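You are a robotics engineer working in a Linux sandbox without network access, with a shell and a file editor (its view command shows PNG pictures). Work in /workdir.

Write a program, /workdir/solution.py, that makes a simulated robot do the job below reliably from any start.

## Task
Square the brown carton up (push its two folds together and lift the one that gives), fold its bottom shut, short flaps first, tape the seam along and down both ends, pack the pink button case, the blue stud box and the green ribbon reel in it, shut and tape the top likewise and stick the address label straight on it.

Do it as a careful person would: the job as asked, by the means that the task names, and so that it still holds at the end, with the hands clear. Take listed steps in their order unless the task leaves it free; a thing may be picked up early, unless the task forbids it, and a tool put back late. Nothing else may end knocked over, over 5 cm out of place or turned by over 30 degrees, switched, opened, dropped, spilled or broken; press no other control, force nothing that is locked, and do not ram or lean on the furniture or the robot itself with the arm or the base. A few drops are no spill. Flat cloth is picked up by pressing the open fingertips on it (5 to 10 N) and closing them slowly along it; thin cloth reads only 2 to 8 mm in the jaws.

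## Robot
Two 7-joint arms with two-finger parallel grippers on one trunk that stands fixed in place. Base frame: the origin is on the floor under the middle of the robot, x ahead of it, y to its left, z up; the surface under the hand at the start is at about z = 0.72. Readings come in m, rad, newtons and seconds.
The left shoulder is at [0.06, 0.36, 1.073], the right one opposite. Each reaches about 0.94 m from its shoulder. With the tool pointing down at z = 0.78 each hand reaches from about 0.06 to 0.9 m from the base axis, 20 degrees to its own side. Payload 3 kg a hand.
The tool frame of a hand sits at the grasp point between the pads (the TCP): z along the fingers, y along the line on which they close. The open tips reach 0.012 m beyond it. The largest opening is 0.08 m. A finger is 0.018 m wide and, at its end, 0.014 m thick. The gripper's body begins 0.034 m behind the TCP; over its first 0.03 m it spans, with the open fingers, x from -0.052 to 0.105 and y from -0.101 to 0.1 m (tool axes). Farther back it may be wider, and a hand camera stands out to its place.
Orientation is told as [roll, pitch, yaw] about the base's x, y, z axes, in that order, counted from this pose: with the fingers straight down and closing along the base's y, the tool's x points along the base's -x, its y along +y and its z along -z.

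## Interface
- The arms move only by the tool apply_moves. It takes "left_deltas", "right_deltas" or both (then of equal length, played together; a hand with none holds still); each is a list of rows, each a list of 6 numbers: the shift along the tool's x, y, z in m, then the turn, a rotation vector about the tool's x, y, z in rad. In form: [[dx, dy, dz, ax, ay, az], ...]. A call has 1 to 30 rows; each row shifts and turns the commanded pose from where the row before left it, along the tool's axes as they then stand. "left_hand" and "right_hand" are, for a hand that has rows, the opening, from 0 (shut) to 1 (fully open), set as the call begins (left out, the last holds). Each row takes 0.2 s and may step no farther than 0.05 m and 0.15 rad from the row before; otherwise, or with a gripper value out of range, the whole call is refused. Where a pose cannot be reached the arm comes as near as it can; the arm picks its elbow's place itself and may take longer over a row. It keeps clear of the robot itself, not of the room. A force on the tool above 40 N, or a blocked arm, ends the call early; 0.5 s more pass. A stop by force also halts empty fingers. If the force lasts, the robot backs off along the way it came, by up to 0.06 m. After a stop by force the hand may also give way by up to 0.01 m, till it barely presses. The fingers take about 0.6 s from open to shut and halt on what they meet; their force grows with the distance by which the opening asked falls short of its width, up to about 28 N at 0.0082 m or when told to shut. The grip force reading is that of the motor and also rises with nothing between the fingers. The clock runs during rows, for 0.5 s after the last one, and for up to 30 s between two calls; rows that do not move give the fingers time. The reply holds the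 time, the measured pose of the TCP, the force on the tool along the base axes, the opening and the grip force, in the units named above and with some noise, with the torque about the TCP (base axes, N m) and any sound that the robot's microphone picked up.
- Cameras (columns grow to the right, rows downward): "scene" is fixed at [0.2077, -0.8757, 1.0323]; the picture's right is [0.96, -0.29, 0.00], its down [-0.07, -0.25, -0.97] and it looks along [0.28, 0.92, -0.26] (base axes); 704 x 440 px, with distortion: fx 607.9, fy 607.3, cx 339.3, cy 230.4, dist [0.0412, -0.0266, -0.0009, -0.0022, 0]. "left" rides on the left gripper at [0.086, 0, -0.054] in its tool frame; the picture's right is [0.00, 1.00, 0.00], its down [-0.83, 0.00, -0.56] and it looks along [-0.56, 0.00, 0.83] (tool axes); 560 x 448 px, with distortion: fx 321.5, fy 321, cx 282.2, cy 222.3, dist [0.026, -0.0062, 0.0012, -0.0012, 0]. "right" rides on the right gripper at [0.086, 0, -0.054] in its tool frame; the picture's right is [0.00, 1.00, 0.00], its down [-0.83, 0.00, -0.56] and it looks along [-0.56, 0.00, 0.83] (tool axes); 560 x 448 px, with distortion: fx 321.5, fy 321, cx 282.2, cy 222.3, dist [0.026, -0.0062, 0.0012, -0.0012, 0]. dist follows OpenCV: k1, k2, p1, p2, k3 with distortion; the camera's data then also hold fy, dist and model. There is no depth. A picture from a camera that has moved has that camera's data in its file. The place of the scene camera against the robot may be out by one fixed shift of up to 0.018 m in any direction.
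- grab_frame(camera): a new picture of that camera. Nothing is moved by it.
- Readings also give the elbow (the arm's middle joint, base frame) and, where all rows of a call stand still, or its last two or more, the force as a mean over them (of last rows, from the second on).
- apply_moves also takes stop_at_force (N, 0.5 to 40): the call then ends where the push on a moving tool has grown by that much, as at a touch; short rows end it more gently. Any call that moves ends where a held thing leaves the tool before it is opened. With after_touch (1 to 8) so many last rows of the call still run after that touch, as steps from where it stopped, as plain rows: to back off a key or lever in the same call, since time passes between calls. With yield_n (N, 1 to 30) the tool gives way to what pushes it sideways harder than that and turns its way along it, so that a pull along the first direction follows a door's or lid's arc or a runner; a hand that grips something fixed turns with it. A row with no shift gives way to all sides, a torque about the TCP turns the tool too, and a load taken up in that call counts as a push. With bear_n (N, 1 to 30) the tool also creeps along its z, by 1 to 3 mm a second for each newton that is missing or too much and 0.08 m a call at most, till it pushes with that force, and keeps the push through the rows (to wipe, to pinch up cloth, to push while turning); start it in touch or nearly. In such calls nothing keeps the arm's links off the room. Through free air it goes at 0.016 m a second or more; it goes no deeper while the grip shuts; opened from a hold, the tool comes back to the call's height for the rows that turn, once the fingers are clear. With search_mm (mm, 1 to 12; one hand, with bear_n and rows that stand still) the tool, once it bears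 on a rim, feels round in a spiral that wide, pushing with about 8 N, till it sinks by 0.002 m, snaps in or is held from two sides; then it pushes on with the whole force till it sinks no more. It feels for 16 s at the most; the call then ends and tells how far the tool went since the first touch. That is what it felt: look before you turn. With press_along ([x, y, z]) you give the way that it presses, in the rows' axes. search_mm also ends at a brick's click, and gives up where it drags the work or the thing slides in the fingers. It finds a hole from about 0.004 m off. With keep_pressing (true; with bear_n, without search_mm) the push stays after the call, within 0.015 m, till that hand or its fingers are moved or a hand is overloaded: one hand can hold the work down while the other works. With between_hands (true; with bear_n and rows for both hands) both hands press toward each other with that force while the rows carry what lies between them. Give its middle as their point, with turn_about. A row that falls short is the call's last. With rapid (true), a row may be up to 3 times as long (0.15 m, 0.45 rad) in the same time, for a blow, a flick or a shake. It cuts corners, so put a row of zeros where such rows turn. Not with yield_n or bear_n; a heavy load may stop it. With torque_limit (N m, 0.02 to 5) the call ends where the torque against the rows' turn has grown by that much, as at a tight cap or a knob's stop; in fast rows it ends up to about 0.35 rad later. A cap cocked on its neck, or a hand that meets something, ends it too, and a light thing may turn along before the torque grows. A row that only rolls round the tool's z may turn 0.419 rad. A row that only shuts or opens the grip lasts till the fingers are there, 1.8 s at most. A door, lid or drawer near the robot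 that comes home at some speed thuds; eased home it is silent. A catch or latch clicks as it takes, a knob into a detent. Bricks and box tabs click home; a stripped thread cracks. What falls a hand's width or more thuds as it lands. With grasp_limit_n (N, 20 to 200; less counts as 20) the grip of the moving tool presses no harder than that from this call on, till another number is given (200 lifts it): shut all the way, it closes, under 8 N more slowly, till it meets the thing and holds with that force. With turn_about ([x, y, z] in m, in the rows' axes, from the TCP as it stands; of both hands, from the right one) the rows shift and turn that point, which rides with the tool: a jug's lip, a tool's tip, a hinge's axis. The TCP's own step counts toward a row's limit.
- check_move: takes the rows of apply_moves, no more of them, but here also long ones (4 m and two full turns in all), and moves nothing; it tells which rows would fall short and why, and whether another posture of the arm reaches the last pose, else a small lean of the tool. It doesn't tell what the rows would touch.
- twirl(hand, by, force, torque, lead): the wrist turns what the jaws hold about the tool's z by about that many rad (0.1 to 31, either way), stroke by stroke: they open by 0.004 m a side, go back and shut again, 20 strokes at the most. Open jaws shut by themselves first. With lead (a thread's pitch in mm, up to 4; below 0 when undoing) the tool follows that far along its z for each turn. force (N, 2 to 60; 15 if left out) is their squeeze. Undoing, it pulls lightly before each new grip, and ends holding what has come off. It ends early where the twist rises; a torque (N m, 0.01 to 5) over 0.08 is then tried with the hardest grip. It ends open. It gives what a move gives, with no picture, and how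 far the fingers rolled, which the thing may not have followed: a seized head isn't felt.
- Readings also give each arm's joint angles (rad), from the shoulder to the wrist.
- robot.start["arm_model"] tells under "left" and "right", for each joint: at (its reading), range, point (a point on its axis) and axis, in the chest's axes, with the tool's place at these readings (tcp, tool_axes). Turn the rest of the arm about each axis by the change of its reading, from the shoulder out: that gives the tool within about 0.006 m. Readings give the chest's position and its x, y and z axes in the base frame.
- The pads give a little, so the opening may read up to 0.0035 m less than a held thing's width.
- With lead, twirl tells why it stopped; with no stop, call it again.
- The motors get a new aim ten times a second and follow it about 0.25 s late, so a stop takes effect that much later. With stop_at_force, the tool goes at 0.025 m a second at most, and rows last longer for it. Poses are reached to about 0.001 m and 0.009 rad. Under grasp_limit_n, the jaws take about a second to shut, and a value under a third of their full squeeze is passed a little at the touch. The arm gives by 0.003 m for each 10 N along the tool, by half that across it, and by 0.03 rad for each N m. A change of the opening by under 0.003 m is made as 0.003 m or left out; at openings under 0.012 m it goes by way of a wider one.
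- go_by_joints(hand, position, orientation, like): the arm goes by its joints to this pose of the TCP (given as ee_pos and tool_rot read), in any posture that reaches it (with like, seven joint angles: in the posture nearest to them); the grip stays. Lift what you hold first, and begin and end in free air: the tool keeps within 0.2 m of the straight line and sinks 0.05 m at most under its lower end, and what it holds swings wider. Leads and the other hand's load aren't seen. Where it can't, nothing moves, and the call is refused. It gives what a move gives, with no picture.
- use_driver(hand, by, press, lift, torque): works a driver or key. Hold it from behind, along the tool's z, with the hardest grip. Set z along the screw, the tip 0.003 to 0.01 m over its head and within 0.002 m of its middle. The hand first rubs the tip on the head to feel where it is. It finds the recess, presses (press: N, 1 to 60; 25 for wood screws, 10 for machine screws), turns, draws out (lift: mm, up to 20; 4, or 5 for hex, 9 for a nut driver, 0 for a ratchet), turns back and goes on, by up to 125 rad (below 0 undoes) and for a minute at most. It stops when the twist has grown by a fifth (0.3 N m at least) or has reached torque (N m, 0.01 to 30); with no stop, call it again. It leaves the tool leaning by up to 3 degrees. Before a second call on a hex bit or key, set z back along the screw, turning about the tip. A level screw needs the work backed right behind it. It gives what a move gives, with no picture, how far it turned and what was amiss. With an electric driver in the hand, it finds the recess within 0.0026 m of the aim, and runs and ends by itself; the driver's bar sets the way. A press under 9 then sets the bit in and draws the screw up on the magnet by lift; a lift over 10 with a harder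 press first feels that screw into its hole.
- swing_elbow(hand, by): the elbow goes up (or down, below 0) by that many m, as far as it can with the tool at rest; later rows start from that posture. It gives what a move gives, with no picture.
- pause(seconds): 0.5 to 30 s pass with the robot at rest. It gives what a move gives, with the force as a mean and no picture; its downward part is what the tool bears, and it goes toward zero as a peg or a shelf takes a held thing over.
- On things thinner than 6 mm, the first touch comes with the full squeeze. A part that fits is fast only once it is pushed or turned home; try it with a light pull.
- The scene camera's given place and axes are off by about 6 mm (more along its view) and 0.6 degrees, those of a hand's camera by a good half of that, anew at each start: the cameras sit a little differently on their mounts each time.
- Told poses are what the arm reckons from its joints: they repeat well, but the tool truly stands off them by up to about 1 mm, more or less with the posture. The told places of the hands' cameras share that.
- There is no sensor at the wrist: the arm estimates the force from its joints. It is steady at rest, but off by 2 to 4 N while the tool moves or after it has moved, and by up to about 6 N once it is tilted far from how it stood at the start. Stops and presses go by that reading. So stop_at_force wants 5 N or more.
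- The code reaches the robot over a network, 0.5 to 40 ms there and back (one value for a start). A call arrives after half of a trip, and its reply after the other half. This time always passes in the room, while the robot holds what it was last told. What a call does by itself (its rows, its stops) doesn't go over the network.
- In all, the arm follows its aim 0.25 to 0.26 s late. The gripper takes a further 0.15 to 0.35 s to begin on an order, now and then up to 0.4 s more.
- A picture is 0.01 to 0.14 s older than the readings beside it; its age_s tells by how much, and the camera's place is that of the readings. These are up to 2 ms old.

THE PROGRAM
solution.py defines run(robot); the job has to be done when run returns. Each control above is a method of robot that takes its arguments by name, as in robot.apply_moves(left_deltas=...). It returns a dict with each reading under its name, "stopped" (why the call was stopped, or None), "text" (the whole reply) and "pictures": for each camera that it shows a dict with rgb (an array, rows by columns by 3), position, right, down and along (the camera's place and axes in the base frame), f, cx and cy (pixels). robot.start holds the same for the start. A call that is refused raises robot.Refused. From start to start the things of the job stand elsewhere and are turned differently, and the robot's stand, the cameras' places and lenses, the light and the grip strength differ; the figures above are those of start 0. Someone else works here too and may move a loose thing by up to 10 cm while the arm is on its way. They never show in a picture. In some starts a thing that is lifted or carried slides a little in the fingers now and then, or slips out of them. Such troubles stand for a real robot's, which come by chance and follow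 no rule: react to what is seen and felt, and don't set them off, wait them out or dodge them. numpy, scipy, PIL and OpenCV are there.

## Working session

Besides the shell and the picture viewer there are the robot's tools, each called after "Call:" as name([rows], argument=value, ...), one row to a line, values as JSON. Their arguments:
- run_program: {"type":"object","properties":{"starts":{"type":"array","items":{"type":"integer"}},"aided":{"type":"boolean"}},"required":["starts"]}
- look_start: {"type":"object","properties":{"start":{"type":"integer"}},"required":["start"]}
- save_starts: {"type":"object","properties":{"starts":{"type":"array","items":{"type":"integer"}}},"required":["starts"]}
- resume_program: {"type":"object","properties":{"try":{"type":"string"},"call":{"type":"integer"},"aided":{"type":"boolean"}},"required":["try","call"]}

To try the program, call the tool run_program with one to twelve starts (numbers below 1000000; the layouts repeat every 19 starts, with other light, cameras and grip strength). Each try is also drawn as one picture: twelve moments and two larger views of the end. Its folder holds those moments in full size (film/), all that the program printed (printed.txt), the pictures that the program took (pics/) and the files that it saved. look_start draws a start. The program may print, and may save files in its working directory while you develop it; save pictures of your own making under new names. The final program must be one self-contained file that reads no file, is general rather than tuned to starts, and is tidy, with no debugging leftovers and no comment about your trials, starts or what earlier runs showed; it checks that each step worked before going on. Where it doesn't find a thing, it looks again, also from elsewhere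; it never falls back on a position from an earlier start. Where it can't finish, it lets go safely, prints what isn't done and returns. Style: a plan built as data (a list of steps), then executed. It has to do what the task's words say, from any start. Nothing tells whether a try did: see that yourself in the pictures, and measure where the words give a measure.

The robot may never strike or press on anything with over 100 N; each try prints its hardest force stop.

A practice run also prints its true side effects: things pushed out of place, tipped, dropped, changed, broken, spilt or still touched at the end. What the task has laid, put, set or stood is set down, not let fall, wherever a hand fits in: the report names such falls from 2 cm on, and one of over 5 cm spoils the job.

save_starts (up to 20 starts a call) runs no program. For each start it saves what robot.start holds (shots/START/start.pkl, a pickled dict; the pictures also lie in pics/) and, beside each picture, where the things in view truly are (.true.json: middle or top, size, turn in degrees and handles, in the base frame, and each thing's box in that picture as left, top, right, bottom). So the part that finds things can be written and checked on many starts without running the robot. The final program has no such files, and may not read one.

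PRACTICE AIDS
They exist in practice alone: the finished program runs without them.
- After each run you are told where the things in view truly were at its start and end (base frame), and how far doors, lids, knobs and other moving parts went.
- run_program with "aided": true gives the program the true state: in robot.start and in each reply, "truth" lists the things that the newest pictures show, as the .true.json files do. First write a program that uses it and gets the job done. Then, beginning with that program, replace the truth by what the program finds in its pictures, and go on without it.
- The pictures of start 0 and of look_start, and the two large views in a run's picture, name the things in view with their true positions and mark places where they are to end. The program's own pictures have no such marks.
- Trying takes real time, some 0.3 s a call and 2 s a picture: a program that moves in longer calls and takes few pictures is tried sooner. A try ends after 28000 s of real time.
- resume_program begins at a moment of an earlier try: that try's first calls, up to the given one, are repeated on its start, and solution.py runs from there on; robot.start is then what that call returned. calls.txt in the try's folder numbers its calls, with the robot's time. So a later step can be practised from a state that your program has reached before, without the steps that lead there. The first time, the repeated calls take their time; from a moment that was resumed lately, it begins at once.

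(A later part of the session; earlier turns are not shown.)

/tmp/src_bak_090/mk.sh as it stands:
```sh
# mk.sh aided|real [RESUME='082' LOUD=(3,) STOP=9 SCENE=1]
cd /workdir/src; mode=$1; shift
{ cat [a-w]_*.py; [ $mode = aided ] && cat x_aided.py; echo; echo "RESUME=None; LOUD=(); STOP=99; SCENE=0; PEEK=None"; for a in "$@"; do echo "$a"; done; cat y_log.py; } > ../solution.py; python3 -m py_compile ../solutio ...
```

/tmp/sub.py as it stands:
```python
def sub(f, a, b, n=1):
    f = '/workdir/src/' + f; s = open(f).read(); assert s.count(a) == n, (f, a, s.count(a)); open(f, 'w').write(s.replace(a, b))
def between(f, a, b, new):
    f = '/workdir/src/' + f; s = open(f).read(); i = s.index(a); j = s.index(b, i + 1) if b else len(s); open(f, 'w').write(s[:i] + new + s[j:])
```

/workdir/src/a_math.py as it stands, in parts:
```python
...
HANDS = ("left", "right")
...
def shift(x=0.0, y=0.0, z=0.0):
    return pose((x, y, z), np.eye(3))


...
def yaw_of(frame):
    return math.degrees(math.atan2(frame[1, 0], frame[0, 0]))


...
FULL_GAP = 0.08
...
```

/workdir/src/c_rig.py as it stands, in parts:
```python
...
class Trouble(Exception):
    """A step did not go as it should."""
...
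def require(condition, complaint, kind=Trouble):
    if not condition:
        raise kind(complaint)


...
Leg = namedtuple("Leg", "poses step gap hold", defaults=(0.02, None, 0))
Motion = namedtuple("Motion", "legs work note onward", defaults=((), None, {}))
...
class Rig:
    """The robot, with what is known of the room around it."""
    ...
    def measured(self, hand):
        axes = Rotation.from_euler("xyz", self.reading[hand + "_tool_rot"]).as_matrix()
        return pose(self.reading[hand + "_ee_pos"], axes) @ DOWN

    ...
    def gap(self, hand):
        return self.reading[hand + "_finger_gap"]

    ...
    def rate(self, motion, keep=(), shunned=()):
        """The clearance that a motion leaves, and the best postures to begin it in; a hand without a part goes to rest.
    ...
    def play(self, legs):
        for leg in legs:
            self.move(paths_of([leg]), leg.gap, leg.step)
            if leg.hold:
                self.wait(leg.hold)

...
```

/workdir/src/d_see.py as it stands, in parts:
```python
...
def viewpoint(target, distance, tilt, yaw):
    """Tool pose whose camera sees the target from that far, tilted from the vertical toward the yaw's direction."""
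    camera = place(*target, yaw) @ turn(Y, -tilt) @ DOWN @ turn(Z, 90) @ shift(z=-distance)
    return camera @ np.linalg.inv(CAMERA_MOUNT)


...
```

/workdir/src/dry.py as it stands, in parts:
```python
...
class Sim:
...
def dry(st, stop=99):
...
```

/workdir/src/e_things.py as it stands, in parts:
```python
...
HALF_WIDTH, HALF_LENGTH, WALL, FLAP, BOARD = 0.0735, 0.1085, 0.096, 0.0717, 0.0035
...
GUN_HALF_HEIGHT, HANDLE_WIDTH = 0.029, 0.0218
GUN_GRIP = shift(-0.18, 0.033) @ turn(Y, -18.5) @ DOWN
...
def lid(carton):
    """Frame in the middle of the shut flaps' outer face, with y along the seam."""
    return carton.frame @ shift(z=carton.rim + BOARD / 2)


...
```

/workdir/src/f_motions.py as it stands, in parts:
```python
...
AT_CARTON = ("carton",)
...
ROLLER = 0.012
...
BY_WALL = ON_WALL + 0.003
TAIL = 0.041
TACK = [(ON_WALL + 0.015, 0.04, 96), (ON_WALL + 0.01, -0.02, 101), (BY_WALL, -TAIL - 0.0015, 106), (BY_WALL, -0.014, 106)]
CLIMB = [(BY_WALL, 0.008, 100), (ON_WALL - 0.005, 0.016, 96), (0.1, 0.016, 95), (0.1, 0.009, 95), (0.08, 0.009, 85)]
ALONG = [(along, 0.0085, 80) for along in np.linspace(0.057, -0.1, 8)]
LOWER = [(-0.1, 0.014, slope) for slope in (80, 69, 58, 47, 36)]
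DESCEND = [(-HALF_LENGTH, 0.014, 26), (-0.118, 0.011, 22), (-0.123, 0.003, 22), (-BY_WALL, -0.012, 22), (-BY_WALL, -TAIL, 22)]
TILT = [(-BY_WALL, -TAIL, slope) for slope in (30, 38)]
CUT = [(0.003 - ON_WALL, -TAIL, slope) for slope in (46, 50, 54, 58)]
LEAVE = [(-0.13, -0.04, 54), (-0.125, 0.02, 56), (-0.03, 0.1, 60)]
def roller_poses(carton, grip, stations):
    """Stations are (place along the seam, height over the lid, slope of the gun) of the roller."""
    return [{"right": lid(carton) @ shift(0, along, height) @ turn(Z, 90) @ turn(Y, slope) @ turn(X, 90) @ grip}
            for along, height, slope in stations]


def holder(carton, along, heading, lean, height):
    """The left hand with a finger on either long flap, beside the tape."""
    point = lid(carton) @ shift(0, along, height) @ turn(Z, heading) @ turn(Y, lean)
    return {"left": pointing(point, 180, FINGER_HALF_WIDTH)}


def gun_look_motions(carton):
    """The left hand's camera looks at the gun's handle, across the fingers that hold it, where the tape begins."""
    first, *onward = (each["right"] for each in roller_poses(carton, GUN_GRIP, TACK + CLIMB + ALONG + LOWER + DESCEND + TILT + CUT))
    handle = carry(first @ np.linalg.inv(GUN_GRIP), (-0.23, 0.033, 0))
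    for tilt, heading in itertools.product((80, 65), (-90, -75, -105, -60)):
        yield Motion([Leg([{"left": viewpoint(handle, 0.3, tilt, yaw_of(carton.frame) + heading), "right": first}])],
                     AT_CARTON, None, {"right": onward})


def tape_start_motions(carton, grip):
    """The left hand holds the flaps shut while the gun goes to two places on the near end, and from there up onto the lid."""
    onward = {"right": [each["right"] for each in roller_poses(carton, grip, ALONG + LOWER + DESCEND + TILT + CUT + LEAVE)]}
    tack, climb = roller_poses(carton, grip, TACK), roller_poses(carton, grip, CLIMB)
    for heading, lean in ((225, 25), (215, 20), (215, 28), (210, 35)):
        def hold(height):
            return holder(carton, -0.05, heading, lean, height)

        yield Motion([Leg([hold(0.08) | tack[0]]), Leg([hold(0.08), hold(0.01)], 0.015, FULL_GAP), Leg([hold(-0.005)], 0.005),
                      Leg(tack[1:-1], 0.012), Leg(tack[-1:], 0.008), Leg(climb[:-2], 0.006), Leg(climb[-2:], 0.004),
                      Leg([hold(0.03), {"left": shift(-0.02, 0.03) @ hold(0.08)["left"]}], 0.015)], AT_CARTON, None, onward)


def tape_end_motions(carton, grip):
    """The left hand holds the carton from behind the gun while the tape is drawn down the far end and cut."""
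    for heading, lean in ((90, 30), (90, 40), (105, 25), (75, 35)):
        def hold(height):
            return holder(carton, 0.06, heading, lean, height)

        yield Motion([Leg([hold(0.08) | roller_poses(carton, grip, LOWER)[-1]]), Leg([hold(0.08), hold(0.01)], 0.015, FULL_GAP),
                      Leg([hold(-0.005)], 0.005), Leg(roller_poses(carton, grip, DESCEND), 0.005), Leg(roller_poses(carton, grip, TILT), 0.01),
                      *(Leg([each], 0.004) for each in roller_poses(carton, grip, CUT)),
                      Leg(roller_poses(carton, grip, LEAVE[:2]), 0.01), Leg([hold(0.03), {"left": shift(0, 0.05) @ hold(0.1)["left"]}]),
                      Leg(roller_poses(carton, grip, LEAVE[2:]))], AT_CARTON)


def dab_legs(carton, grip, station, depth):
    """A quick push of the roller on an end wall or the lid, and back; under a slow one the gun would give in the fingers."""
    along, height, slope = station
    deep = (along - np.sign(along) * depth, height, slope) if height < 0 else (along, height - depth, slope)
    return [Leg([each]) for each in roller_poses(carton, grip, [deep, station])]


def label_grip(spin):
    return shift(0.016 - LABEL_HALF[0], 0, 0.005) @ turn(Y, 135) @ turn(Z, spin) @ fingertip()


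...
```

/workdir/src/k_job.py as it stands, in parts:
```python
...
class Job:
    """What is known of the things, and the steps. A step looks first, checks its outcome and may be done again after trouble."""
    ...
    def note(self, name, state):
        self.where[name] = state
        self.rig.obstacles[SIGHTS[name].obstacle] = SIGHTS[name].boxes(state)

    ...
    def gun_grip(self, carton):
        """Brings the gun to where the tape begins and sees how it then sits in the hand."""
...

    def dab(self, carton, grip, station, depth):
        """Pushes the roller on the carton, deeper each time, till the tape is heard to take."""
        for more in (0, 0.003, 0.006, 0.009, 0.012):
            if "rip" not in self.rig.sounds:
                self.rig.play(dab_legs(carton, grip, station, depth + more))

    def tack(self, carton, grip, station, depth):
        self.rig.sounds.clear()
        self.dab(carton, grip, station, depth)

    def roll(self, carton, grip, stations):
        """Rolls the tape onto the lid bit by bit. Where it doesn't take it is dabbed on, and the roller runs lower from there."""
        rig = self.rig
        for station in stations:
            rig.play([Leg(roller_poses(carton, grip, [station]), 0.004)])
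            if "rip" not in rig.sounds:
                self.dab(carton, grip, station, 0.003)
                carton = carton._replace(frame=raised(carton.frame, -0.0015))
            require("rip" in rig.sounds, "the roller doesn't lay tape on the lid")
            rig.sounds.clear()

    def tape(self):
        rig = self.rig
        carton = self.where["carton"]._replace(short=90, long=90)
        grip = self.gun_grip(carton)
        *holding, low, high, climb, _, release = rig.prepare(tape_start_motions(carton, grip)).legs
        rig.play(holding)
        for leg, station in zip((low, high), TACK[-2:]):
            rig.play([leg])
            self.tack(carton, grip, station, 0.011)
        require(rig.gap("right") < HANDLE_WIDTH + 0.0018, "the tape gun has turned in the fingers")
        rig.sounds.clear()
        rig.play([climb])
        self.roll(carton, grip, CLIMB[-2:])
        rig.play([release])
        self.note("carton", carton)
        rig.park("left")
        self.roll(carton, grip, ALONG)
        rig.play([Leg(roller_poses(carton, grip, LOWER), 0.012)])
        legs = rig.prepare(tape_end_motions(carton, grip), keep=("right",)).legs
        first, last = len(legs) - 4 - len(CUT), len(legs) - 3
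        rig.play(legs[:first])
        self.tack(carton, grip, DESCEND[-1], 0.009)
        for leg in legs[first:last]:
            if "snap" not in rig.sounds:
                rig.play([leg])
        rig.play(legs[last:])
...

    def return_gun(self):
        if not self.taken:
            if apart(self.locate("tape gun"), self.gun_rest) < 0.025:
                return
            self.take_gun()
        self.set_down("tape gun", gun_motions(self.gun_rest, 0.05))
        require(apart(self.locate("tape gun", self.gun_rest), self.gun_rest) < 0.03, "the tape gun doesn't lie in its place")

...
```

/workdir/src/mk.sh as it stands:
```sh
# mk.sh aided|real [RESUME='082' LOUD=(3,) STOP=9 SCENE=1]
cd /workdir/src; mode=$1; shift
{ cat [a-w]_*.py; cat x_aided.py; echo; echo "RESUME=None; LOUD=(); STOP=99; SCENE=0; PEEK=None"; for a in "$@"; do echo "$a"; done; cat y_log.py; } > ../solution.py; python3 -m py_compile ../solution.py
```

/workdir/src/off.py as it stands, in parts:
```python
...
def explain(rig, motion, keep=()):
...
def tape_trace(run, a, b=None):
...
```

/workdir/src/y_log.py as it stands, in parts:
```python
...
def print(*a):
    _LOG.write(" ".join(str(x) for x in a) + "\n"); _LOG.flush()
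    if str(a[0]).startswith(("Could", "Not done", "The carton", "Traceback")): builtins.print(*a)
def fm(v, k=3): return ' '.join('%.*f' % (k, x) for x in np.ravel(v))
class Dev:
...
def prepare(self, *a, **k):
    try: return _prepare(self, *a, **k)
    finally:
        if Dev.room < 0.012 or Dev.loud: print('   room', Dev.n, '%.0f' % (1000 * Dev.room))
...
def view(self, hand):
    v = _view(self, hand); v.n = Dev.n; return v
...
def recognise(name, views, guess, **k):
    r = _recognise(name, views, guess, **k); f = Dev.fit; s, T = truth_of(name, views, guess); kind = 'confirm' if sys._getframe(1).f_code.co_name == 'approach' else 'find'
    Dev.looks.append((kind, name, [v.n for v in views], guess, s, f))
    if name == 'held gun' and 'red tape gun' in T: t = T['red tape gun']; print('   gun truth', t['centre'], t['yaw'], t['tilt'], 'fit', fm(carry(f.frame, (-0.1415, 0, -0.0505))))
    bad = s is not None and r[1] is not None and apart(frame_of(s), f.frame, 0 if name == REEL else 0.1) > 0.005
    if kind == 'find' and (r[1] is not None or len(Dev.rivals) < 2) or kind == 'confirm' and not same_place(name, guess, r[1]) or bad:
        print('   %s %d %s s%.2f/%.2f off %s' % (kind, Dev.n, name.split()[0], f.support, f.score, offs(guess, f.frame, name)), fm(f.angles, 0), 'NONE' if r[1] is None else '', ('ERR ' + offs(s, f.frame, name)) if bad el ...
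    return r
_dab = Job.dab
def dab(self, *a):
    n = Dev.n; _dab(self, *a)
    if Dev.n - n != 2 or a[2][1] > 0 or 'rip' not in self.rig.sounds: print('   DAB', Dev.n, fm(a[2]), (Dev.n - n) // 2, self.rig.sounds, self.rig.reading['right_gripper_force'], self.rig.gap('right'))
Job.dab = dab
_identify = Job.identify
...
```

```bash
cd /workdir; cat > /tmp/p1.py <<'EOF'
exec(open('/tmp/sub.py').read())
between('f_motions.py', 'ALONG = [', 'TILT = [', '''ALONG = [(0.06, 0.009, 65), (0.03, 0.0085, 50), (-0.09, 0.0085, 38)]
DESCEND = [(-0.1, 0.0085, 31), (-HALF_LENGTH, 0.009, 25), (-0.116, 0.008, 22), (-0.1215, 0.002, 22), (-BY_WALL, -0.012, 22),
           (-BY_WALL, -TAIL, 22)]
''')
sub('f_motions.py', '''    first, *onward = (each["right"] for each in roller_poses(carton, GUN_GRIP, TACK + CLIMB + ALONG + LOWER + DESCEND + TILT + CUT))''',
 '''    first, *onward = (each["right"] for each in roller_poses(carton, GUN_GRIP, TACK + CLIMB + ALONG + DESCEND + TILT + CUT))''')
sub('f_motions.py', 'ALONG + LOWER + DESCEND + TILT + CUT + LEAVE', 'ALONG + DESCEND + TILT + CUT + LEAVE')
between('f_motions.py', '        yield Motion([Leg([hold(0.08) | tack[0]])', 'def dab_legs', '''        yield Motion([Leg([hold(0.08) | tack[0]]), Leg([hold(0.08), hold(0.01)], 0.015, FULL_GAP), Leg([hold(-0.005)], 0.005),
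                      Leg(tack[1:-1], 0.012), Leg(tack[-1:], 0.008), Leg(climb[:-2], 0.006), Leg(climb[-2:], 0.004),
                      Leg([hold(0.03), {"left": shift(-0.02, 0.03) @ hold(0.08)["left"]}], 0.015)], AT_CARTON, None, onward)


def seam_look_motions(carton, grip):
    """The left hand's camera looks at the carton past the gun, from where it can stay while the gun rolls along the seam."""
    start, *along = roller_poses(carton, grip, CLIMB[-1:] + ALONG)
    for distance, tilt, heading in itertools.product((0.33, 0.39), (50, 62), (-40, -20, -60)):
        yield Motion([Leg([start | {"left": viewpoint(lid(carton)[:3, 3], distance, tilt, yaw_of(carton.frame) + heading)}]),
                      Leg(along)], AT_CARTON)


def tape_end_motions(carton, grip):
    """The left hand holds the carton from behind the gun while the tape is drawn down the far end and cut."""
    start, *descend = roller_poses(carton, grip, ALONG[-1:] + DESCEND)
    tilt, cut, leave = (roller_poses(carton, grip, stations) for stations in (TILT, CUT, LEAVE))
    for heading, lean in ((90, 30), (90, 40), (105, 25), (75, 35)):
        def hold(height):
            return holder(carton, 0.06, heading, lean, height)

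        yield Motion([Leg([hold(0.08) | start]), Leg([hold(0.08), hold(0.01)], 0.015, FULL_GAP), Leg([hold(-0.005)], 0.005),
                      Leg(descend, 0.004), Leg(tilt, 0.01), *(Leg([each], 0.004) for each in cut), Leg(leave[:2], 0.01),
                      Leg([hold(0.03), {"left": shift(0, 0.05) @ hold(0.1)["left"]}]), Leg(leave[2:])], AT_CARTON)


''')
between('f_motions.py', 'def dab_legs', 'def label_grip', '''def dab_legs(carton, grip, station, depth):
    """A quick push of the roller on an end wall, and back; under a slow one the gun would give in the fingers."""
    along, height, slope = station
    return [Leg([each]) for each in roller_poses(carton, grip, [(along - np.sign(along) * depth, height, slope), station])]


''')
between('k_job.py', '    def dab(self', '    def return_gun', '''    def tack(self, carton, grip, station, depth):
        """Pushes the roller on an end wall, deeper each time, till the tape is heard to take."""
        self.rig.sounds.clear()
        for more in (0, 0.003, 0.006, 0.009, 0.012):
            if "rip" not in self.rig.sounds:
                self.rig.play(dab_legs(carton, grip, station, depth + more))

    def touch_lid(self, carton, grip):
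        """Lowers the roller onto the lid till the tape takes; gives the grip, corrected by how long the gun is felt to be."""
        rig = self.rig
        rig.sounds.clear()
        for _ in range(3):
            rig.play([Leg(roller_poses(carton, grip, CLIMB[-2:-1]), 0.004)])
            height = (np.linalg.inv(lid(carton)) @ rig.measured("right") @ np.linalg.inv(grip))[2, 3]
            grip = shift(ROLLER - height) @ grip
            if "rip" in rig.sounds:
                return grip
        raise Trouble("the roller doesn't lay tape on the lid")

    def begin_tape(self, carton):
        """Sticks the tape to the near end and draws it up onto the lid; gives the gun's grip."""
        rig, grip = self.rig, self.gun_grip(carton)
        *holding, low, high, climb, _, release = rig.prepare(tape_start_motions(carton, grip)).legs
        rig.play(holding)
        for leg, station in zip((low, high), TACK[-2:]):
            rig.play([leg])
            self.tack(carton, grip, station, 0.011)
        require(rig.gap("right") < HANDLE_WIDTH + 0.0018, "the tape gun has turned in the fingers")
        rig.play([climb])
        grip = self.touch_lid(carton, grip)
        rig.play([Leg(roller_poses(carton, grip, CLIMB[-1:]), 0.004), release])
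        return grip

    def roll_tape(self, carton, grip):
        """Rolls along the seam as it now lies, since the flaps may have shifted the carton as they were pressed shut."""
        rig = self.rig
        self.note("carton", carton)
        rig.play(rig.prepare(seam_look_motions(carton, grip), keep=("right",)).legs[:1])
        seen = recognise("carton", [self.eyes.view("left")], carton, radius=0.03)[1]
        self.note("carton", carton._replace(frame=(seen or carton).frame))
        rig.play([Leg(roller_poses(self.where["carton"], grip, ALONG), 0.004)])
        require(rig.sounds.count("rip") > 10, "the tape doesn't take all along the seam")

    def end_tape(self, carton, grip):
        rig = self.rig
        legs = rig.prepare(tape_end_motions(carton, grip), keep=("right",)).legs
        first, last = len(legs) - 4 - len(CUT), len(legs) - 3
        rig.play(legs[:first])
        self.tack(carton, grip, DESCEND[-1], 0.009)
        for leg in legs[first:last]:
            if rig.sounds[-1:] != ["snap"]:
                rig.play([leg])
        rig.play(legs[last:])
        require("snap" in rig.sounds, "the tape is not cut")

    def tape(self):
        carton = self.where["carton"]._replace(short=90, long=90)
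        grip = self.begin_tape(carton)
        self.roll_tape(carton, grip)
        self.end_tape(self.where["carton"], grip)

''')
sub('y_log.py', '''_dab = Job.dab
def dab(self, *a):
    n = Dev.n; _dab(self, *a)
    if Dev.n - n != 2 or a[2][1] > 0 or 'rip' not in self.rig.sounds: print('   DAB', Dev.n, fm(a[2]), (Dev.n - n) // 2, self.rig.sounds, self.rig.reading['right_gripper_force'], self.rig.gap('right'))
Job.dab = dab''', '''_tack, _touch, _rollt = Job.tack, Job.touch_lid, Job.roll_tape
def tack(self, *a):
    n = Dev.n; _tack(self, *a)
    if Dev.n - n != 2 or self.rig.sounds != ['rip']: print('   DAB', Dev.n, fm(a[2]), (Dev.n - n) // 2, self.rig.sounds, self.rig.reading['right_gripper_force'], self.rig.gap('right'))
def touch_lid(self, carton, grip):
    n = Dev.n; g = _touch(self, carton, grip); print('   felt', Dev.n - n, '%.1f' % (1000 * (g @ np.linalg.inv(grip))[0, 3])); return g
def roll_tape(self, *a):
    try: _rollt(self, *a)
    finally:
        if self.rig.sounds != ['rip'] * 12: print('   ROLL', Dev.n, self.rig.sounds)
Job.tack, Job.touch_lid, Job.roll_tape = tack, touch_lid, roll_tape''')
EOF
python3 /tmp/p1.py; cat src/dry.py | head -80; cat src/dry.sh
```

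```text
"""dry run of the whole job on kinematics: python3 dry.py layouts...  (a layout >= 100 is a jittered one)"""
exec(open('/workdir/src/off.py').read())
import traceback
class Sim:
    class Refused(Exception): pass
    def __init__(s, rig):
        s.rig = rig; s.q = {h: rig.joints(h) for h in HANDS}; s.aim = {h: tool_pose(h, s.q[h]) for h in HANDS}; s.g = dict.fromkeys(HANDS, 0.08); s.width = 0; s.n = 0; s.worst = (1, '')
    def rep(s, **k):
        s.n += 1; r = dict(stopped=None, text='', heard='rip, snap' if s.n % 2 else 'rip')
        for h in HANDS:
            t = tool_pose(h, s.q[h]); r.update({h + '_ee_pos': t[:3, 3], h + '_tool_rot': Rotation.from_matrix((t @ DOWN)[:3, :3]).as_euler('xyz'), h + '_joint angles': s.q[h], h + '_finger_gap': s.g[h], h + '_wrist_force': (0, 10 * SIDE[h], 0)})
        return r | k
    def pause(s, seconds): return s.rep()
    def go_by_joints(s, hand, position, like, orientation):
        s.q[hand] = vec(*like) + 0.0; s.aim[hand] = tool_pose(hand, s.q[hand]); return s.rep()
    def apply_moves(s, **a):
        for h in HANDS:
            if h + '_hand' in a: s.g[h] = a[h + '_hand'] * FULL_GAP or s.width
            for row in a.get(h + '_deltas', ()):
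                s.aim[h] = s.aim[h] @ pose(row[:3], Rotation.from_rotvec(row[3:]).as_matrix()); w = follow(h, s.q[h], [s.aim[h]] * 2)
                if not len(w): s.aim[h] = tool_pose(h, s.q[h]); return s.rep(text='out of reach')
                s.q[h] = w[0, -1]
        g = ball_gap(*(s.rig.balls(h, s.q[h], s.g[h]) for h in HANDS))[0]
        if g < s.worst[0]: s.worst = (g, s.step)
        return s.rep()
recognise = lambda name, views, guess, **k: (1.0, guess)
is_gone = lambda *a: False
tape_shares = lambda *a: [1]
tint_shares = lambda *a: np.ma.zeros(3)
place_inside = lambda name, *a: 0.05 * Job.end
Eyes.view = lambda s, h: None
_handle, _set_down, _choose, _tp = Job.handle, Job.set_down, Rig.choose, Rig.take_postures
def handle(s, name, legs): s.rig.robot.width = WIDTHS.get(name, 0); return _handle(s, name, legs)
def set_down(s, *a): Job.end = _set_down(s, *a); return Job.end
Job.handle, Job.set_down = handle, set_down
_prepare = Rig.prepare
def choose(s, *a, **k): r = _choose(s, *a, **k); s.last = r; return r
def prepare(s, *a, **k):
    try: return _prepare(s, *a, **k)
    finally:
        if s.last[0] < 0.008: OUT.append('%s:room %d%s' % (s.robot.step, 1000 * s.last[0], ' (%s %s)' % (sys._getframe(1).f_code.co_name, explain(s, s.last[2], k.get('keep', ()))) if s.last[0] < 0 else ''))
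def tp(s, goals):
    t = time.process_time()
    try: _tp(s, goals)
    finally:
        if time.process_time() - t > 4: OUT.append('%s:route %.0fs' % (s.robot.step, time.process_time() - t))
Rig.choose, Rig.prepare, Rig.take_postures = choose, prepare, tp
def jitter(job, seed):
    """things moved about as between the layouts"""
    R = np.random.default_rng(seed); rig = job.rig; P = Planner(rig); old = dict(job.where)
    for _ in range(5000):
        for n, f in old.items():
            d = 0.04 if n in GOODS else 0.02
            job.note(n, place(*(f[:3, 3] + (*R.uniform(-d, d, 2), 0)), yaw_of(f) + R.uniform(-1, 1) * (180 if n in GOODS else 6)))
        keys = [SIGHTS[n].obstacle for n in old]
        if all(box_gap(surface_points(rig.obstacles[k], 0.01), rig.boxes((k, 'table'))) > (0.018 if k in GOODS else 0.002) for k in keys) and all(P.margin(rig.obstacles[k]) > -0.5 and box_gap(np.r_[job.where[k][:3, 3] - (0, 0, 0.1), 0][None], rig.obstacles['table']) < -0.04 for k in GOODS): return
    for n, f in old.items(): job.note(n, f)
    OUT.append('nojitter')
def dry(st, stop=99):
    global OUT; OUT = []
    job = layout_job(st % 19 if st < 100 else (st - 100) % 19); rig = job.rig; sim = rig.robot = Sim(rig); rig.reading.update(sim.rep()); t0 = time.process_time(); rig.random = np.random.default_rng(st)
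    if st >= 100: jitter(job, st)
    def survey(job):
        job.gun_rest = job.where['tape gun']; pf = '/tmp/off/places_%d.pkl' % st
        if os.environ.get('PLAN') or not os.path.exists(pf):
            pl, swept = Planner(rig).places(*(job.where[name] for name in ("flat carton", "tape gun", "label"))); pickle.dump((tuple(pl), swept), open(pf, 'wb'))
        pl, job.swept = pickle.load(open(pf, 'rb')); job.places = Places(*pl); OUT.append('%s %d %.0fs' % (fm(pl[1][:2, 3]), yaw_of(pl[1]), time.process_time() - t0))
    for i, step in enumerate(PLAN[:stop]):
        sim.step = i
        try: survey(job) if i == 0 else step.action(job, *step.arguments)
        except Trouble as e: OUT.append('%d FAIL %s' % (i, e)); job.failed = True; break
    print(st, '%.0fs' % (time.process_time() - t0), 'arms %d@%s' % (1000 * sim.worst[0], sim.worst[1]), '|', '; '.join(OUT), flush=True)
    return job
if __name__ == '__main__' and len(sys.argv) > 1:
    for st in sys.argv[1:]: dry(int(st))
# dry.sh layouts...
printf "%s\n" "$@" | OMP_NUM_THREADS=1 xargs -P2 -n1 python3 /workdir/src/dry.py 2>&1 | sort -n | cut -c1-260
```

```bash
cd /workdir; sed -i "s/heard='rip, snap' if s.n % 2 else 'rip'/heard='rip,' * 6 + ('snap' if s.n % 2 else 'rip')/" src/dry.py; bash src/mk.sh real "RESUME='103_start64'" STOP=24; (PLAN=1 bash src/dry.sh 2 17 0 5 9 12 > /tmp/dry.out 2>&1 &) ; sleep 1; echo ok
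```

```text
ok
```

Call:
resume_program(try="103_start64", call=512)

```text
start 64: the program ran to its end; ended at 1161 s after 81 calls; force stops 0; side effects: none; picture: runs/110_start64/film.png
truly, at the start (base frame, m): brown carton middle [0.516, -0.107, 0.722], turned -86.0 degrees; pink button case middle [0.417, 0.126, 0.735], turned 147.0 degrees; brown carton inside top [0.474, -0.109, 0.793], turned -86.0 degrees; blue stud box middle [0.518, 0.065, 0.736], turned 108.0 degrees; green ribbon reel middle [0.697, -0.034, 0.734], turned -74.0 degrees; address label middle [0.669, 0.107, 0.795], turned -86.0 degrees; brown carton back wall middle [0.525, -0.247, 0.731], turned to 178.0 degrees (shut 90.0, open 0.0); brown carton back top flap middle [0.609, -0.241, 0.731], turned to 0.0 degrees (shut 90.0, open 0.0); brown carton back bottom flap middle [0.441, -0.252, 0.731], turned to 0.0 degrees (shut 90.0, open 0.0); brown carton front top flap middle [0.6, -0.102, 0.722], turned to 0.0 degrees (shut 90.0, open 0.0); red tape gun middle [0.549, -0.464, 0.749], turned 8.0 degrees; brown carton left wall middle [0.514, -0.072, 0.728], turned to 2.0 degrees (shut 90.0, open 0.0); brown carton left top flap middle [0.594, -0.067, 0.728], turned to 0.0 degrees (shut 90.0, open 0.0); brown carton front bottom flap middle [0.433, -0.112, 0.722], turned to 0.0 degrees (shut 90.0, open 0.0); label feeder middle [0.695, 0.109, 0.757], turned -86.0 degrees; brown carton left bottom flap middle [0.434, -0.077, 0.728], turned to 0.0 degrees (shut 90.0, open 0.0)
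truly, at the end (base frame, m): brown carton middle [0.561, -0.213, 0.77], turned -118.0 degrees; address label middle [0.669, 0.107, 0.795], turned -86.0 degrees; brown carton right top flap middle [0.463, -0.244, 0.814], turned to 90.0 degrees (shut 90.0, open 0.0); brown carton left top flap middle [0.53, -0.118, 0.814], turned to 90.0 degrees (shut 90.0, open 0.0); brown carton back top flap middle [0.464, -0.165, 0.818], turned to 90.3 degrees (shut 90.0, open 0.0); brown carton right wall middle [0.447, -0.275, 0.77], turned to 89.1 degrees (shut 90.0, open 0.0); brown carton front top flap middle [0.529, -0.197, 0.818], turned to 90.3 degrees (shut 90.0, open 0.0); brown carton left wall middle [0.546, -0.086, 0.77], turned to 89.1 degrees (shut 90.0, open 0.0); brown carton back wall middle [0.433, -0.148, 0.77], turned to 90.9 degrees (shut 90.0, open 0.0); red tape gun middle [0.549, -0.465, 0.749], turned 9.0 degrees; label feeder middle [0.695, 0.109, 0.757], turned -86.0 degrees; rubber pad middle [0.512, -0.622, 0.724], turned -90.0 degrees; blue thread cone middle [0.602, -0.66, 0.774], turned -90.0 degrees; rubber pad middle [0.437, -0.67, 0.724], turned -90.0 degrees
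truly, parts that move: brown carton back wall turns from 90 (shut) to 0 (open) degrees: 178 at the start, 90.9 to 178 on the way, 90.9 at the end; brown carton back top flap turns from 90 (shut) to 0 (open) degrees: 0 at the start, 0 to 90.3 on the way, 90.3 at the end; brown carton back bottom flap turns from 90 (shut) to 0 (open) degrees: 0 at the start, 0 to 0 on the way, 0 at the end; brown carton front top flap turns from 90 (shut) to 0 (open) degrees: 0 at the start, 0 to 90.3 on the way, 90.3 at the end; brown carton left wall turns from 90 (shut) to 0 (open) degrees: 2 at the start, 2 to 89.1 on the way, 89.1 at the end; brown carton left top flap turns from 90 (shut) to 0 (open) degrees: 0 at the start, 0 to 90 on the way, 90 at the end; brown carton front bottom flap turns from 90 (shut) to 0 (open) degrees: 0 at the start, 0 to 90.2 on the way, 90 at the end; brown carton left bottom flap turns from 90 (shut) to 0 (open) degrees: 0 at the start, 0 to 0 on the way, 0 at the end
```

```bash
cd /workdir; cut -c1-170 runs/110_start64/log.txt; python3 -c "
exec(open('/workdir/src/off.py').read())
tape_trace('110_start64',512,570)
" | cut -c1-150 | tail -22; cat /tmp/dry.out
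```

```text
resumed 512 21
== 21 @512 t=1013 (0s) tape the top
   find 521 held s0.53/0.10 off -4 -2 -0.2   
   felt 1 -0.1
   find 549 carton s0.22/0.25 off 12 -2 5.8 89 90 90 90 89  
   ROLL 552 ['rip', 'rip', 'rip', 'rip', 'rip', 'rip', 'rip', 'rip', 'rip', 'rip', 'rip']
   heard 564 ['snap']
== 22 @567 t=1122 (215s) put the tape gun back
   find 583 tape s0.45/0.29 off -1 -3 -0.7   
== 23 @583 t=1149 (250s) check the top tape
   find 588 carton s0.24/0.65 off 1 2 -1.3 85 83 89 89 89  
   tape 593 1.00 1.00 1.00
== 24 @593 t=1160 (264s) peel the label off
== end @593 t=1160 (264s) cpu 7 {'go_by_joints': 99, 'apply_moves': 150, 'grab_frame': 7, 'pause': 1}
541 roller -0 123 -14 aim 123 -14 slope 106 F -3 -1 -3 g 0.0219 FL -1 3 10 
542 roller 0 100 16 aim 100 16 slope 95 F -1 0 -4 g 0.0219 FL -1 3 10 
543 roller 0 99 12 aim 100 9 slope 95 F -3 1 5 g 0.0219 FL -0 2 9 rip
544 roller 1 82 12 aim 80 9 slope 85 F -4 1 5 g 0.0219 FL -0 3 9 rip
545 roller 0 81 12 aim 80 9 slope 85 F -4 1 5 g 0.0219 FL -3 3 1 
548 roller 0 81 12 aim 80 9 slope 85 F -3 0 5 g 0.0219 FL -1 1 -2 
550 roller 7 51 11 aim 46 8 slope 58 F -2 1 7 g 0.0219 FL -1 2 -2 rip
551 roller 14 -27 11 aim -30 8 slope 43 F -3 -0 3 g 0.0219 FL -1 3 -1 rip, rip, rip, rip, rip
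552 roller 22 -90 11 aim -92 9 slope 37 F -4 -1 1 g 0.0219 FL -1 2 -1 rip, rip, rip
555 roller 21 -90 10 aim -92 9 slope 37 F -4 -1 0 g 0.0219 FL -1 2 -1 
556 roller 21 -90 10 aim -92 9 slope 37 F -4 -1 1 g 0.0219 FL -1 4 1 
557 roller 21 -90 10 aim -92 9 slope 37 F -4 -1 -0 g 0.0219 FL -1 3 7 
558 roller 24 -125 -26 aim -125 -26 slope 22 F -3 -2 -4 g 0.0219 FL -2 3 7 rip
559 roller 24 -125 -41 aim -125 -41 slope 22 F -3 -3 -4 g 0.0219 FL -1 3 7 
560 roller 25 -119 -43 aim -116 -41 slope 23 F -3 -8 -3 g 0.0224 FL -1 3 6 rip
561 roller 25 -124 -41 aim -125 -41 slope 22 F -2 -2 -4 g 0.0224 FL -1 4 6 
562 roller 24 -124 -41 aim -125 -41 slope 38 F -3 -1 -3 g 0.0224 FL -2 4 7 
563 roller 24 -119 -41 aim -119 -41 slope 46 F -3 -2 -4 g 0.0224 FL -1 3 5 
564 roller 24 -119 -41 aim -119 -41 slope 50 F -2 -1 -3 g 0.0224 FL -1 3 6 snap
565 roller 25 -126 20 aim -127 20 slope 56 F -3 -1 -4 g 0.0224 FL -1 4 5 
566 roller 26 -126 20 aim -127 20 slope 56 F -3 -1 -4 g 0.0224 FL -2 3 0 
567 roller 16 -31 100 aim -32 100 slope 60 F -2 -1 -5 g 0.0224 FL -3 2 0 
0 97s arms 22@8 | 0.400 -0.207 -15 7s; 8:route 7s; 17:room 4; 21:route 23s
2 86s arms 47@2 | 0.388 -0.188 -10 67s; 4 FAIL a pose was out of reach
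5 59s arms 23@8 | 0.388 -0.200 -10 11s; 21:route 12s
9 52s arms 24@21 | 0.482 -0.187 -32 30s
12 51s arms 23@21 | 0.482 -0.200 -32 21s
17 111s arms 20@8 | 0.376 -0.171 -6 73s; 21:route 5s
```

```bash
cd /workdir; sed -n 40,125p src/f_motions.py; sed -n 110,150p src/g_layout.py; sed -n 60,174p src/b_arm.py
```

```text
        return fold_finger(raised(flat, lift), angle, reach, lean)

    yield Motion([
        Leg([left(0.01, height) | right(0, 0.151, 14, height) for height in (0.13, 0.02)], gap=0.048),
        Leg([left(0.01, 0.004) | right(0, 0.151, 14, 0.0035)], 0.004),
        Leg([left(-0.005, 0.0035) | right(0, 0.135, 14, 0.003)], CREEP),
        Leg([left(-0.005, 0.0035) | right(5, 0.135, 16), left(-0.004, 0.0035) | right(10, 0.136, 18),
             left(-0.002, 0.004, 6) | right(20, 0.139), left(0, 0.0045, 8) | right(30, 0.14)], 0.004),
        Leg([left(0, 0.006, 9) | right(42, 0.1405), left(-0.002, 0.009, 11) | right(55, 0.141),
             left(-0.003, 0.0125, 12) | right(66, 0.1415)], 0.006),
        Leg([right(80, 0.143), right(90, 0.144), right(102, 0.144)], 0.003), Leg([right(102, 0.137)], CREEP),
        Leg([left(0.012, 0.0125, 12)], 0.004), Leg([left(0.03, 0.12, 12), left(0.08, 0.22, 12)]),
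        *(Leg([right(angle, 0.1375, 20 - (angle - 100) / 3)], 0.006) for angle in OVER_THE_TOP),
        Leg([right(125, 0.16, 12), right(100, 0.165), right(100, 0.25)], 0.012)], AT_CARTON)


def palms(body, point, spin, depth, lean):
    """Both hands' fingertips on the short walls of a body; the wrists lean that far toward the spin from its z."""
    result = {}
    for hand in HANDS:
        wall = body @ shift(point[0], SIDE[hand] * HALF_LENGTH, point[1]) @ turn(Y, spin - 90) @ turn(X, 90 * SIDE[hand])
        result[hand] = wall @ shift(FINGER_HALF_WIDTH, 0, depth) @ turn(Y, -lean) @ fingertip(FINGER_HALF_WIDTH)
    return result


def squeezed_carry(bodies, point, spin, lean, gap):
    """Takes a body between both hands at its first pose and sets it down at its last; the second leg is the squeeze."""
    def at(body, depth):
        return palms(body, point, spin, depth, lean)

    first, last = bodies[0], bodies[-1]
    return Motion([Leg([at(raised(first, 0.09), -0.032), at(first, -0.028)], gap=gap),
                   Leg([at(first, -0.012), at(first, SQUEEZE)], 0.003),
                   Leg([at(body, SQUEEZE) for body in bodies[1:-1]], 0.01),
                   Leg([at(last, SQUEEZE), at(last, -0.008)], 0.004),
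                   Leg([at(last, -0.022), at(raised(last, 0.1), -0.03)])], AT_CARTON)


def quarter_turn(start, end, half_x, half_z, lift):
    """Poses of a body's middle while it is tipped away from the robot, just clear of the table."""
    def at(angle, above):
        return raised(blend(start, end, angle / 90), above + half_z * cos(angle) + half_x * sin(angle)) @ turn(Y, angle)

    return [at(0, 0)] + [at(angle, lift) for angle in range(0, 91, 10)] + [at(90, 0)]


def stand_motions(start, end):
    """The lying tube is stood on its top flaps."""
    bodies = quarter_turn(start, end, HALF_TUBE, HALF_WIDTH, 0.012)
    return (squeezed_carry(bodies, (-0.025, height), spin, lean, 0.04)
            for lean in PALM_LEANS for height, spin in ((0.029, -25), (0.032, -33), (0.035, -40)))


def lay_motions(start, end):
    """The carton, taped bottom up, is laid on its side with its open end toward the robot."""
    bodies = quarter_turn(start, end, HALF_WIDTH, (BOTTOM_UP + BOARD / 2) / 2, 0.012)
    return (squeezed_carry(bodies, (-0.05, 0.056), spin, lean, 0.014) for lean in PALM_LEANS for spin in (-75, -85, -65))


def raise_motions(start, end):
    """One hand pinches the upper flap of the lying carton and turns it upright."""
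    half = (BOTTOM_UP + BOARD / 2) / 2
    bodies = quarter_turn(start, end, half, HALF_WIDTH, 0.02)
    for slant, spin, hand in itertools.product((30, 15, 45, 0), (90, -90), HANDS):
        grip = shift(0.016 - half, 0, HALF_WIDTH - BOARD / 2) @ turn(Z, -SIDE[hand] * slant) @ turn(Y, 90) @ turn(Z, spin)
        first, last = bodies[0] @ grip, raised(bodies[-1] @ grip, 0.006)
        yield Motion([Leg([{hand: raised(first, 0.03) @ shift(z=-0.07)}, {hand: first @ shift(z=-0.045)}], gap=0.034),
                      Leg([{hand: first}], 0.01), Leg([{hand: first}], gap=0, hold=1),
                      Leg([{hand: body @ grip} for body in bodies[1:-1]], 0.012), Leg([{hand: last}], 0.004),
                      Leg([{hand: last}], gap=0.03, hold=1), Leg([{hand: last @ shift(z=-0.08)}])], AT_CARTON, hand)


def turned(frame, heading):
    return place(*frame[:3, 3], yaw_of(heading))


def push_motions(carton, goal):
    """The standing carton is slid and turned between the fingertips, which keep clear of short flaps that stand up."""
    bodies = [blend(carton.frame, goal, part) for part in np.linspace(0, 1, 6)]
    leans = (62,) if np.min(carton.short) > 60 else (25, 12)
    return (squeezed_carry(bodies, (0, carton.rim - 0.04), spin, lean, 0.06) for lean in leans for spin in (25, 0, 40))


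def tuck_motions(carton):
    """Both short flaps are folded in, well past square, and held there."""
    deepest, lean = ((0.024, -0.033), 0) if carton.rim == BOTTOM_UP else ((0.029, -0.028), 8)
        def trials(frame):
            yield Trial(flat_boxes(frame), square_motions(frame))
            yield Trial(tube_boxes(frame @ SQUARED), stand_motions(frame @ SQUARED, work))
            if frame is not flat:
                yield Trial(sweep_boxes(flat_boxes, flat, frame), drag_motions(flat, frame))

        def margin(frame):
            return SPARE if frame is flat else self.margin(sweep_boxes(flat_boxes, blend(flat, frame, 0.3), frame), 0.06) + 0.008

        return self.best_place([flat] + self.around(max(front + 0.115, 0.375), middle + 0.085, 3, (0.02, 0.022, 7)), margin, trials)

    def places(self, flat, gun, label):
        """The three places, and the balls of all that will sweep over the table at the goods' height."""
        front = self.table.frame[0, 3] - self.table.half[0]
        middle = max((gun[1, 3] + label[1, 3]) / 2 + 0.02, -0.2)
        work, swept_work = self.work_place(front, middle)
        flip, swept_flip = self.flip_place(work)
        squaring, swept_flat = self.flat_place(flat, work, front, middle)
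        fetching = [balls.reshape(-1, 4) for motion in (*gun_motions(gun, 0), *peel_motions(label))
                    for balls in self.rig.hand_balls(motion)]
        swept = np.vstack([swept_work, swept_flip, swept_flat, surface_points(sweep_boxes(tube_boxes, squaring @ SQUARED, work)), *fetching])
        return Places(squaring, work, flip), swept[swept[:, 2] - swept[:, 3] < TABLE + 0.05]

    def access(self, name, frame, work, others):
        """The room for taking one of the goods from there once the open carton stands at the work place."""
        return taking_room(self.furnished(others | {"carton": standing_boxes(Standing(work, UPRIGHT, 0, SPREAD))}), name, frame)

    def free_spots(self, name, frame, swept, crowd):
        """Places for one of the goods that are clear of the swept balls and the crowd of boxes, the nearest first."""
        grid = frame[:3, 3] + vec(*itertools.product(np.arange(-0.3, 0.3, 0.015), np.arange(-0.75, 0.75, 0.015), [0]))
        probes = np.pad(grid, ((0, 0), (0, 1)), constant_values=GOODS[name][1])[:, None]
        fixed = [box for key in self.room if key != "table" for box in self.room[key]]
        free = (box_gap(probes, fixed + crowd) > 0.012) & (box_gap(probes - (0, 0, 0.03, GOODS[name][1]), [self.table]) < -0.01)
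        grid = grid[free][ball_gap(probes[free], swept) > 0.012]
        grid = grid[np.argsort(np.linalg.norm(grid - frame[:3, 3], axis=1))]
        while len(grid):
            spots = (place(*grid[0], yaw_of(frame) + angle) for angle in (0, 30, -30, 60, -60, 90)[:1 if name == REEL else None])
            spots = [spot for spot in spots if self.margin(boxes := goods_boxes(name, spot)) > 0.014
                     and box_gap(surface_points(boxes), crowd) > 0.02 and box_gap(swept, boxes) > 0.018]
            yield from spots
            grid = grid[np.linalg.norm(grid - grid[0], axis=1) > (0.025 if spots else 0)]
    return frames + [(origin + axes[:, :, 2] * FLANGE_TO_TCP, axes @ hand_mount(hand))]


def tool_pose(hand, joints):
    origin, axes = link_frames(hand, joints)[-1]
    return pose(origin[0], axes[0])


def finger_balls(gap):
    return np.array([(0, side * (gap / 2 + y), z, radius) for side in (-1, 1)
                     for y, z, radius in ((.007, .003, .009), (.014, -.02, .013))])


def finger_cover(gap):
    """Balls that cover the fingers in their own camera's picture."""
    return np.array([(0, side * (gap / 2 + y), z, radius) for side in (-1, 1)
                     for y, z, radius in ((.007, .004, .011), (.009, -.005, .012), (.015, -.018, .014), (.02, -.03, .017))])


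def placed_balls(origins, axes, balls):
    result = np.empty((len(origins), len(balls), 4), np.float32)
    result[..., :3], result[..., 3] = origins[:, None] + balls[:, :3] @ axes.swapaxes(1, 2), balls[:, 3]
    return result


def arm_balls(hand, joints, extra=NOTHING):
    """Balls that enclose the arm, the hand and whatever extra rides with the tool."""
    groups = LINK_BALLS[hand] + [np.vstack([HAND_BALLS, extra])]
    return np.concatenate([placed_balls(*frame, balls) for frame, balls in zip(link_frames(hand, joints), groups)], 1)


def ball_gap(first, second):
    a, b = first[..., :3], second[..., :3]
    squares = (a * a).sum(-1)[..., None] + (b * b).sum(-1)[..., None, :] - 2 * a @ b.swapaxes(-1, -2)
    return ((np.sqrt(np.abs(squares)) - second[..., None, :, 3]).min(-1) - first[..., 3]).min(-1)


def own_gap(balls):
    """How far the wrist, the hand and its load stay from their own arm."""
    gap = ball_gap(balls[..., ARM_BALLS:, :], balls[..., :UPPER_ARM_BALLS, :])
    gap = np.minimum(gap, ball_gap(balls[..., FOREARM_BALLS:ARM_BALLS, :], balls[..., :BASE_BALLS, :]))
    load = balls[..., ARM_BALLS + len(HAND_BALLS):, :]
    return np.minimum(gap, ball_gap(load, balls[..., :FOREARM_BALLS + 2, :])) if load.shape[-2] else gap


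def fold_gap(balls):
    """How far the forearm stays from the shoulder; where it comes too near, the arm swings its elbow away by itself."""
    return ball_gap(balls[..., ELBOW_BALLS:FOREARM_BALLS, :], balls[..., :BASE_BALLS + 3, :]) + 0.012


def joint_margin(joints):
    return np.minimum(joints - JOINT_LOW, JOINT_HIGH - joints).min(-1)


def postures(hand, target, margin=0.2, count=120):
    """All joint angles that reach a pose, sampled along the last joint."""
    signs, zero = joint_signs(hand)
    last = np.linspace(JOINT_LOW[6] + margin, JOINT_HIGH[6] - margin, count) * signs[6] + zero[6]
    offset, rotation = link_step(6, last)
    axes6 = target[:3, :3] @ hand_mount(hand).T @ rotation.transpose(0, 2, 1)
    back = shoulder(hand) - (target[:3, 3] - FLANGE_TO_TCP * target[:3, 2] - axes6 @ offset)
    upper, fore, knee = LINKS[2][1], LINKS[4][1], LINKS[3][0]
    a, b = math.hypot(upper, knee), math.hypot(fore, knee)
    found = []
    with np.errstate(invalid="ignore"):
        elbow = np.arccos((a * a + b * b - (back ** 2).sum(1)) / (2 * a * b))
        elbow += math.atan2(upper, knee) + math.atan2(fore, knee) - 2 * math.pi
        across = np.sign(knee - knee * np.cos(elbow) - upper * np.sin(elbow))
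        along = knee * np.sin(elbow) - upper * np.cos(elbow) - fore
        back6 = np.einsum("nji,nj->ni", axes6, back)
        rise = np.arcsin(along / np.hypot(back6[:, 0], back6[:, 1]))
        for bend in (rise, math.pi - rise):
            bend = (bend - np.arctan2(back6[:, 1], back6[:, 0]) + 1) % (2 * math.pi) - 1
            axes5 = axes6 @ link_step(5, bend)[1].transpose(0, 2, 1)
            back5 = np.einsum("nji,nj->ni", axes5, back)
            twist = np.arctan2(-back5[:, 1] * across, back5[:, 0] * across)
            axes3 = axes5 @ link_step(4, twist)[1].transpose(0, 2, 1) @ link_step(3, elbow)[1].transpose(0, 2, 1)
            for s in (1, -1):
                found.append(np.stack([np.arctan2(s * axes3[:, 1, 2], s * axes3[:, 0, 2]), s * np.arccos(axes3[:, 2, 2]),
                                       np.arctan2(s * axes3[:, 2, 1], -s * axes3[:, 2, 0]), elbow, twist, bend, last], 1))
    joints = (np.vstack(found) - zero) * signs
    return joints[joint_margin(joints) > margin]


def joint_step(hand, joints, target):
    """A damped least-motion step toward a pose that spares joints at their limits; gives the joints and the former error."""
    frames = link_frames(hand, joints)
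    tcp, axes = frames[-1]
    spins = np.stack([frame[1][:, :, 2] for frame in frames[:7]], 1) * joint_signs(hand)[0][:, None]
    levers = tcp[:, None] - np.stack([frame[0] for frame in frames[:7]], 1)
    columns = np.concatenate([np.cross(spins, levers), spins], -1)
    error = np.c_[target[:3, 3] - tcp, np.cross(axes.transpose(0, 2, 1), target[:3, :3].T).sum(1) / 2]
    for _ in range(2):
        change = (columns @ np.linalg.solve(columns.transpose(0, 2, 1) @ columns + 2e-5 * np.eye(6), error[..., None]))[..., 0]
        change /= np.maximum(1, np.abs(change).max(1, keepdims=True) / 0.3)
        beyond = (joints + change < JOINT_LOW + 0.03) | (joints + change > JOINT_HIGH - 0.03)
        if not beyond.any():
            break
        columns[beyond] = 0
    return joints + change, np.linalg.norm(error * (1, 1, 1, 0.2, 0.2, 0.2), axis=1)


def follow(hand, joints, path):
    """Joint angles along a path of small steps, as the arm finds them, from each first posture that gets through."""
    ways = np.array(np.atleast_2d(joints), float)[:, None]
    for target in path:
        joints, error = joint_step(hand, ways[:, -1], target)
        for _ in range(4):
            far = error > 0.004
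            if far.any():
                joints[far], error[far] = joint_step(hand, joints[far], target)
        ways = np.concatenate([ways, joints[:, None]], 1)[(error <= 0.004) & (joint_margin(joints) > 0)]
        if not len(ways):
            break
    return ways
```

```bash
cd /workdir; cat > /tmp/t.py <<'EOF'
import sys; sys.argv=sys.argv[:1]
exec(open('/workdir/src/dry.py').read().replace("__name__ == '__main__'","False"))
_am = Sim.apply_moves
def am(s, **a):
    r=_am(s, **a)
    if s.step==4: print('moves', {h: len(a.get(h+'_deltas',())) for h in HANDS}, r['text'], *(fm(s.q[h],2)+' | ' for h in HANDS))
    return r
Sim.apply_moves=am
_p=Rig.prepare
def pp(s,*a,**k):
    m=_p(s,*a,**k)
    if s.robot.step==4: print('prepared', s.last[0], explain(s, m, HANDS), s.rate(m, HANDS)[0], *(fm(s.robot.q[h],2)+' | ' for h in HANDS))
    return m
Rig.prepare=pp
job=dry(2,5); print([fm(f[:2,3])+' %.0f'%yaw_of(f) for f in job.places])
EOF
python3 /tmp/t.py
```

```text
prepared 0.013336087509989852 13 r:gun b41 @84%; 17 l:feeder b42 @84% 0.013336147114634628 -1.04 0.72 1.51 2.81 2.33 0.64 -1.03 |  1.40 -0.35 -1.84 2.72 1.05 1.18 -0.27 | 
moves {'left': 11, 'right': 11} out of reach -0.66 0.83 1.02 2.71 2.24 0.80 -1.19 |  0.88 -0.24 -1.32 2.93 1.14 1.24 -0.37 | 
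2 17s arms 47@2 | 0.388 -0.188 -10 0s; 4 FAIL a pose was out of reach
['0.355 -0.078 3', '0.388 -0.188 -11', '0.428 -0.188 0']
```

```bash
cd /workdir; grep -h "places" runs/103_start40/log.txt runs/103_start36/log.txt | cut -c1-120; bash src/mk.sh real
```

```text
   places 0.355 -0.078 3 | 0.400 -0.163 -21 | 0.440 -0.163 0 clutter ['0.51 -0.65 0.02 0.02', '0.58 -0.69 0.02 0.02', '0
   places 0.375 -0.065 3 | 0.412 -0.172 -26 | 0.452 -0.172 0 clutter ['0.51 -0.65 0.02 0.02', '0.57 -0.62 0.02 0.02', '0
```

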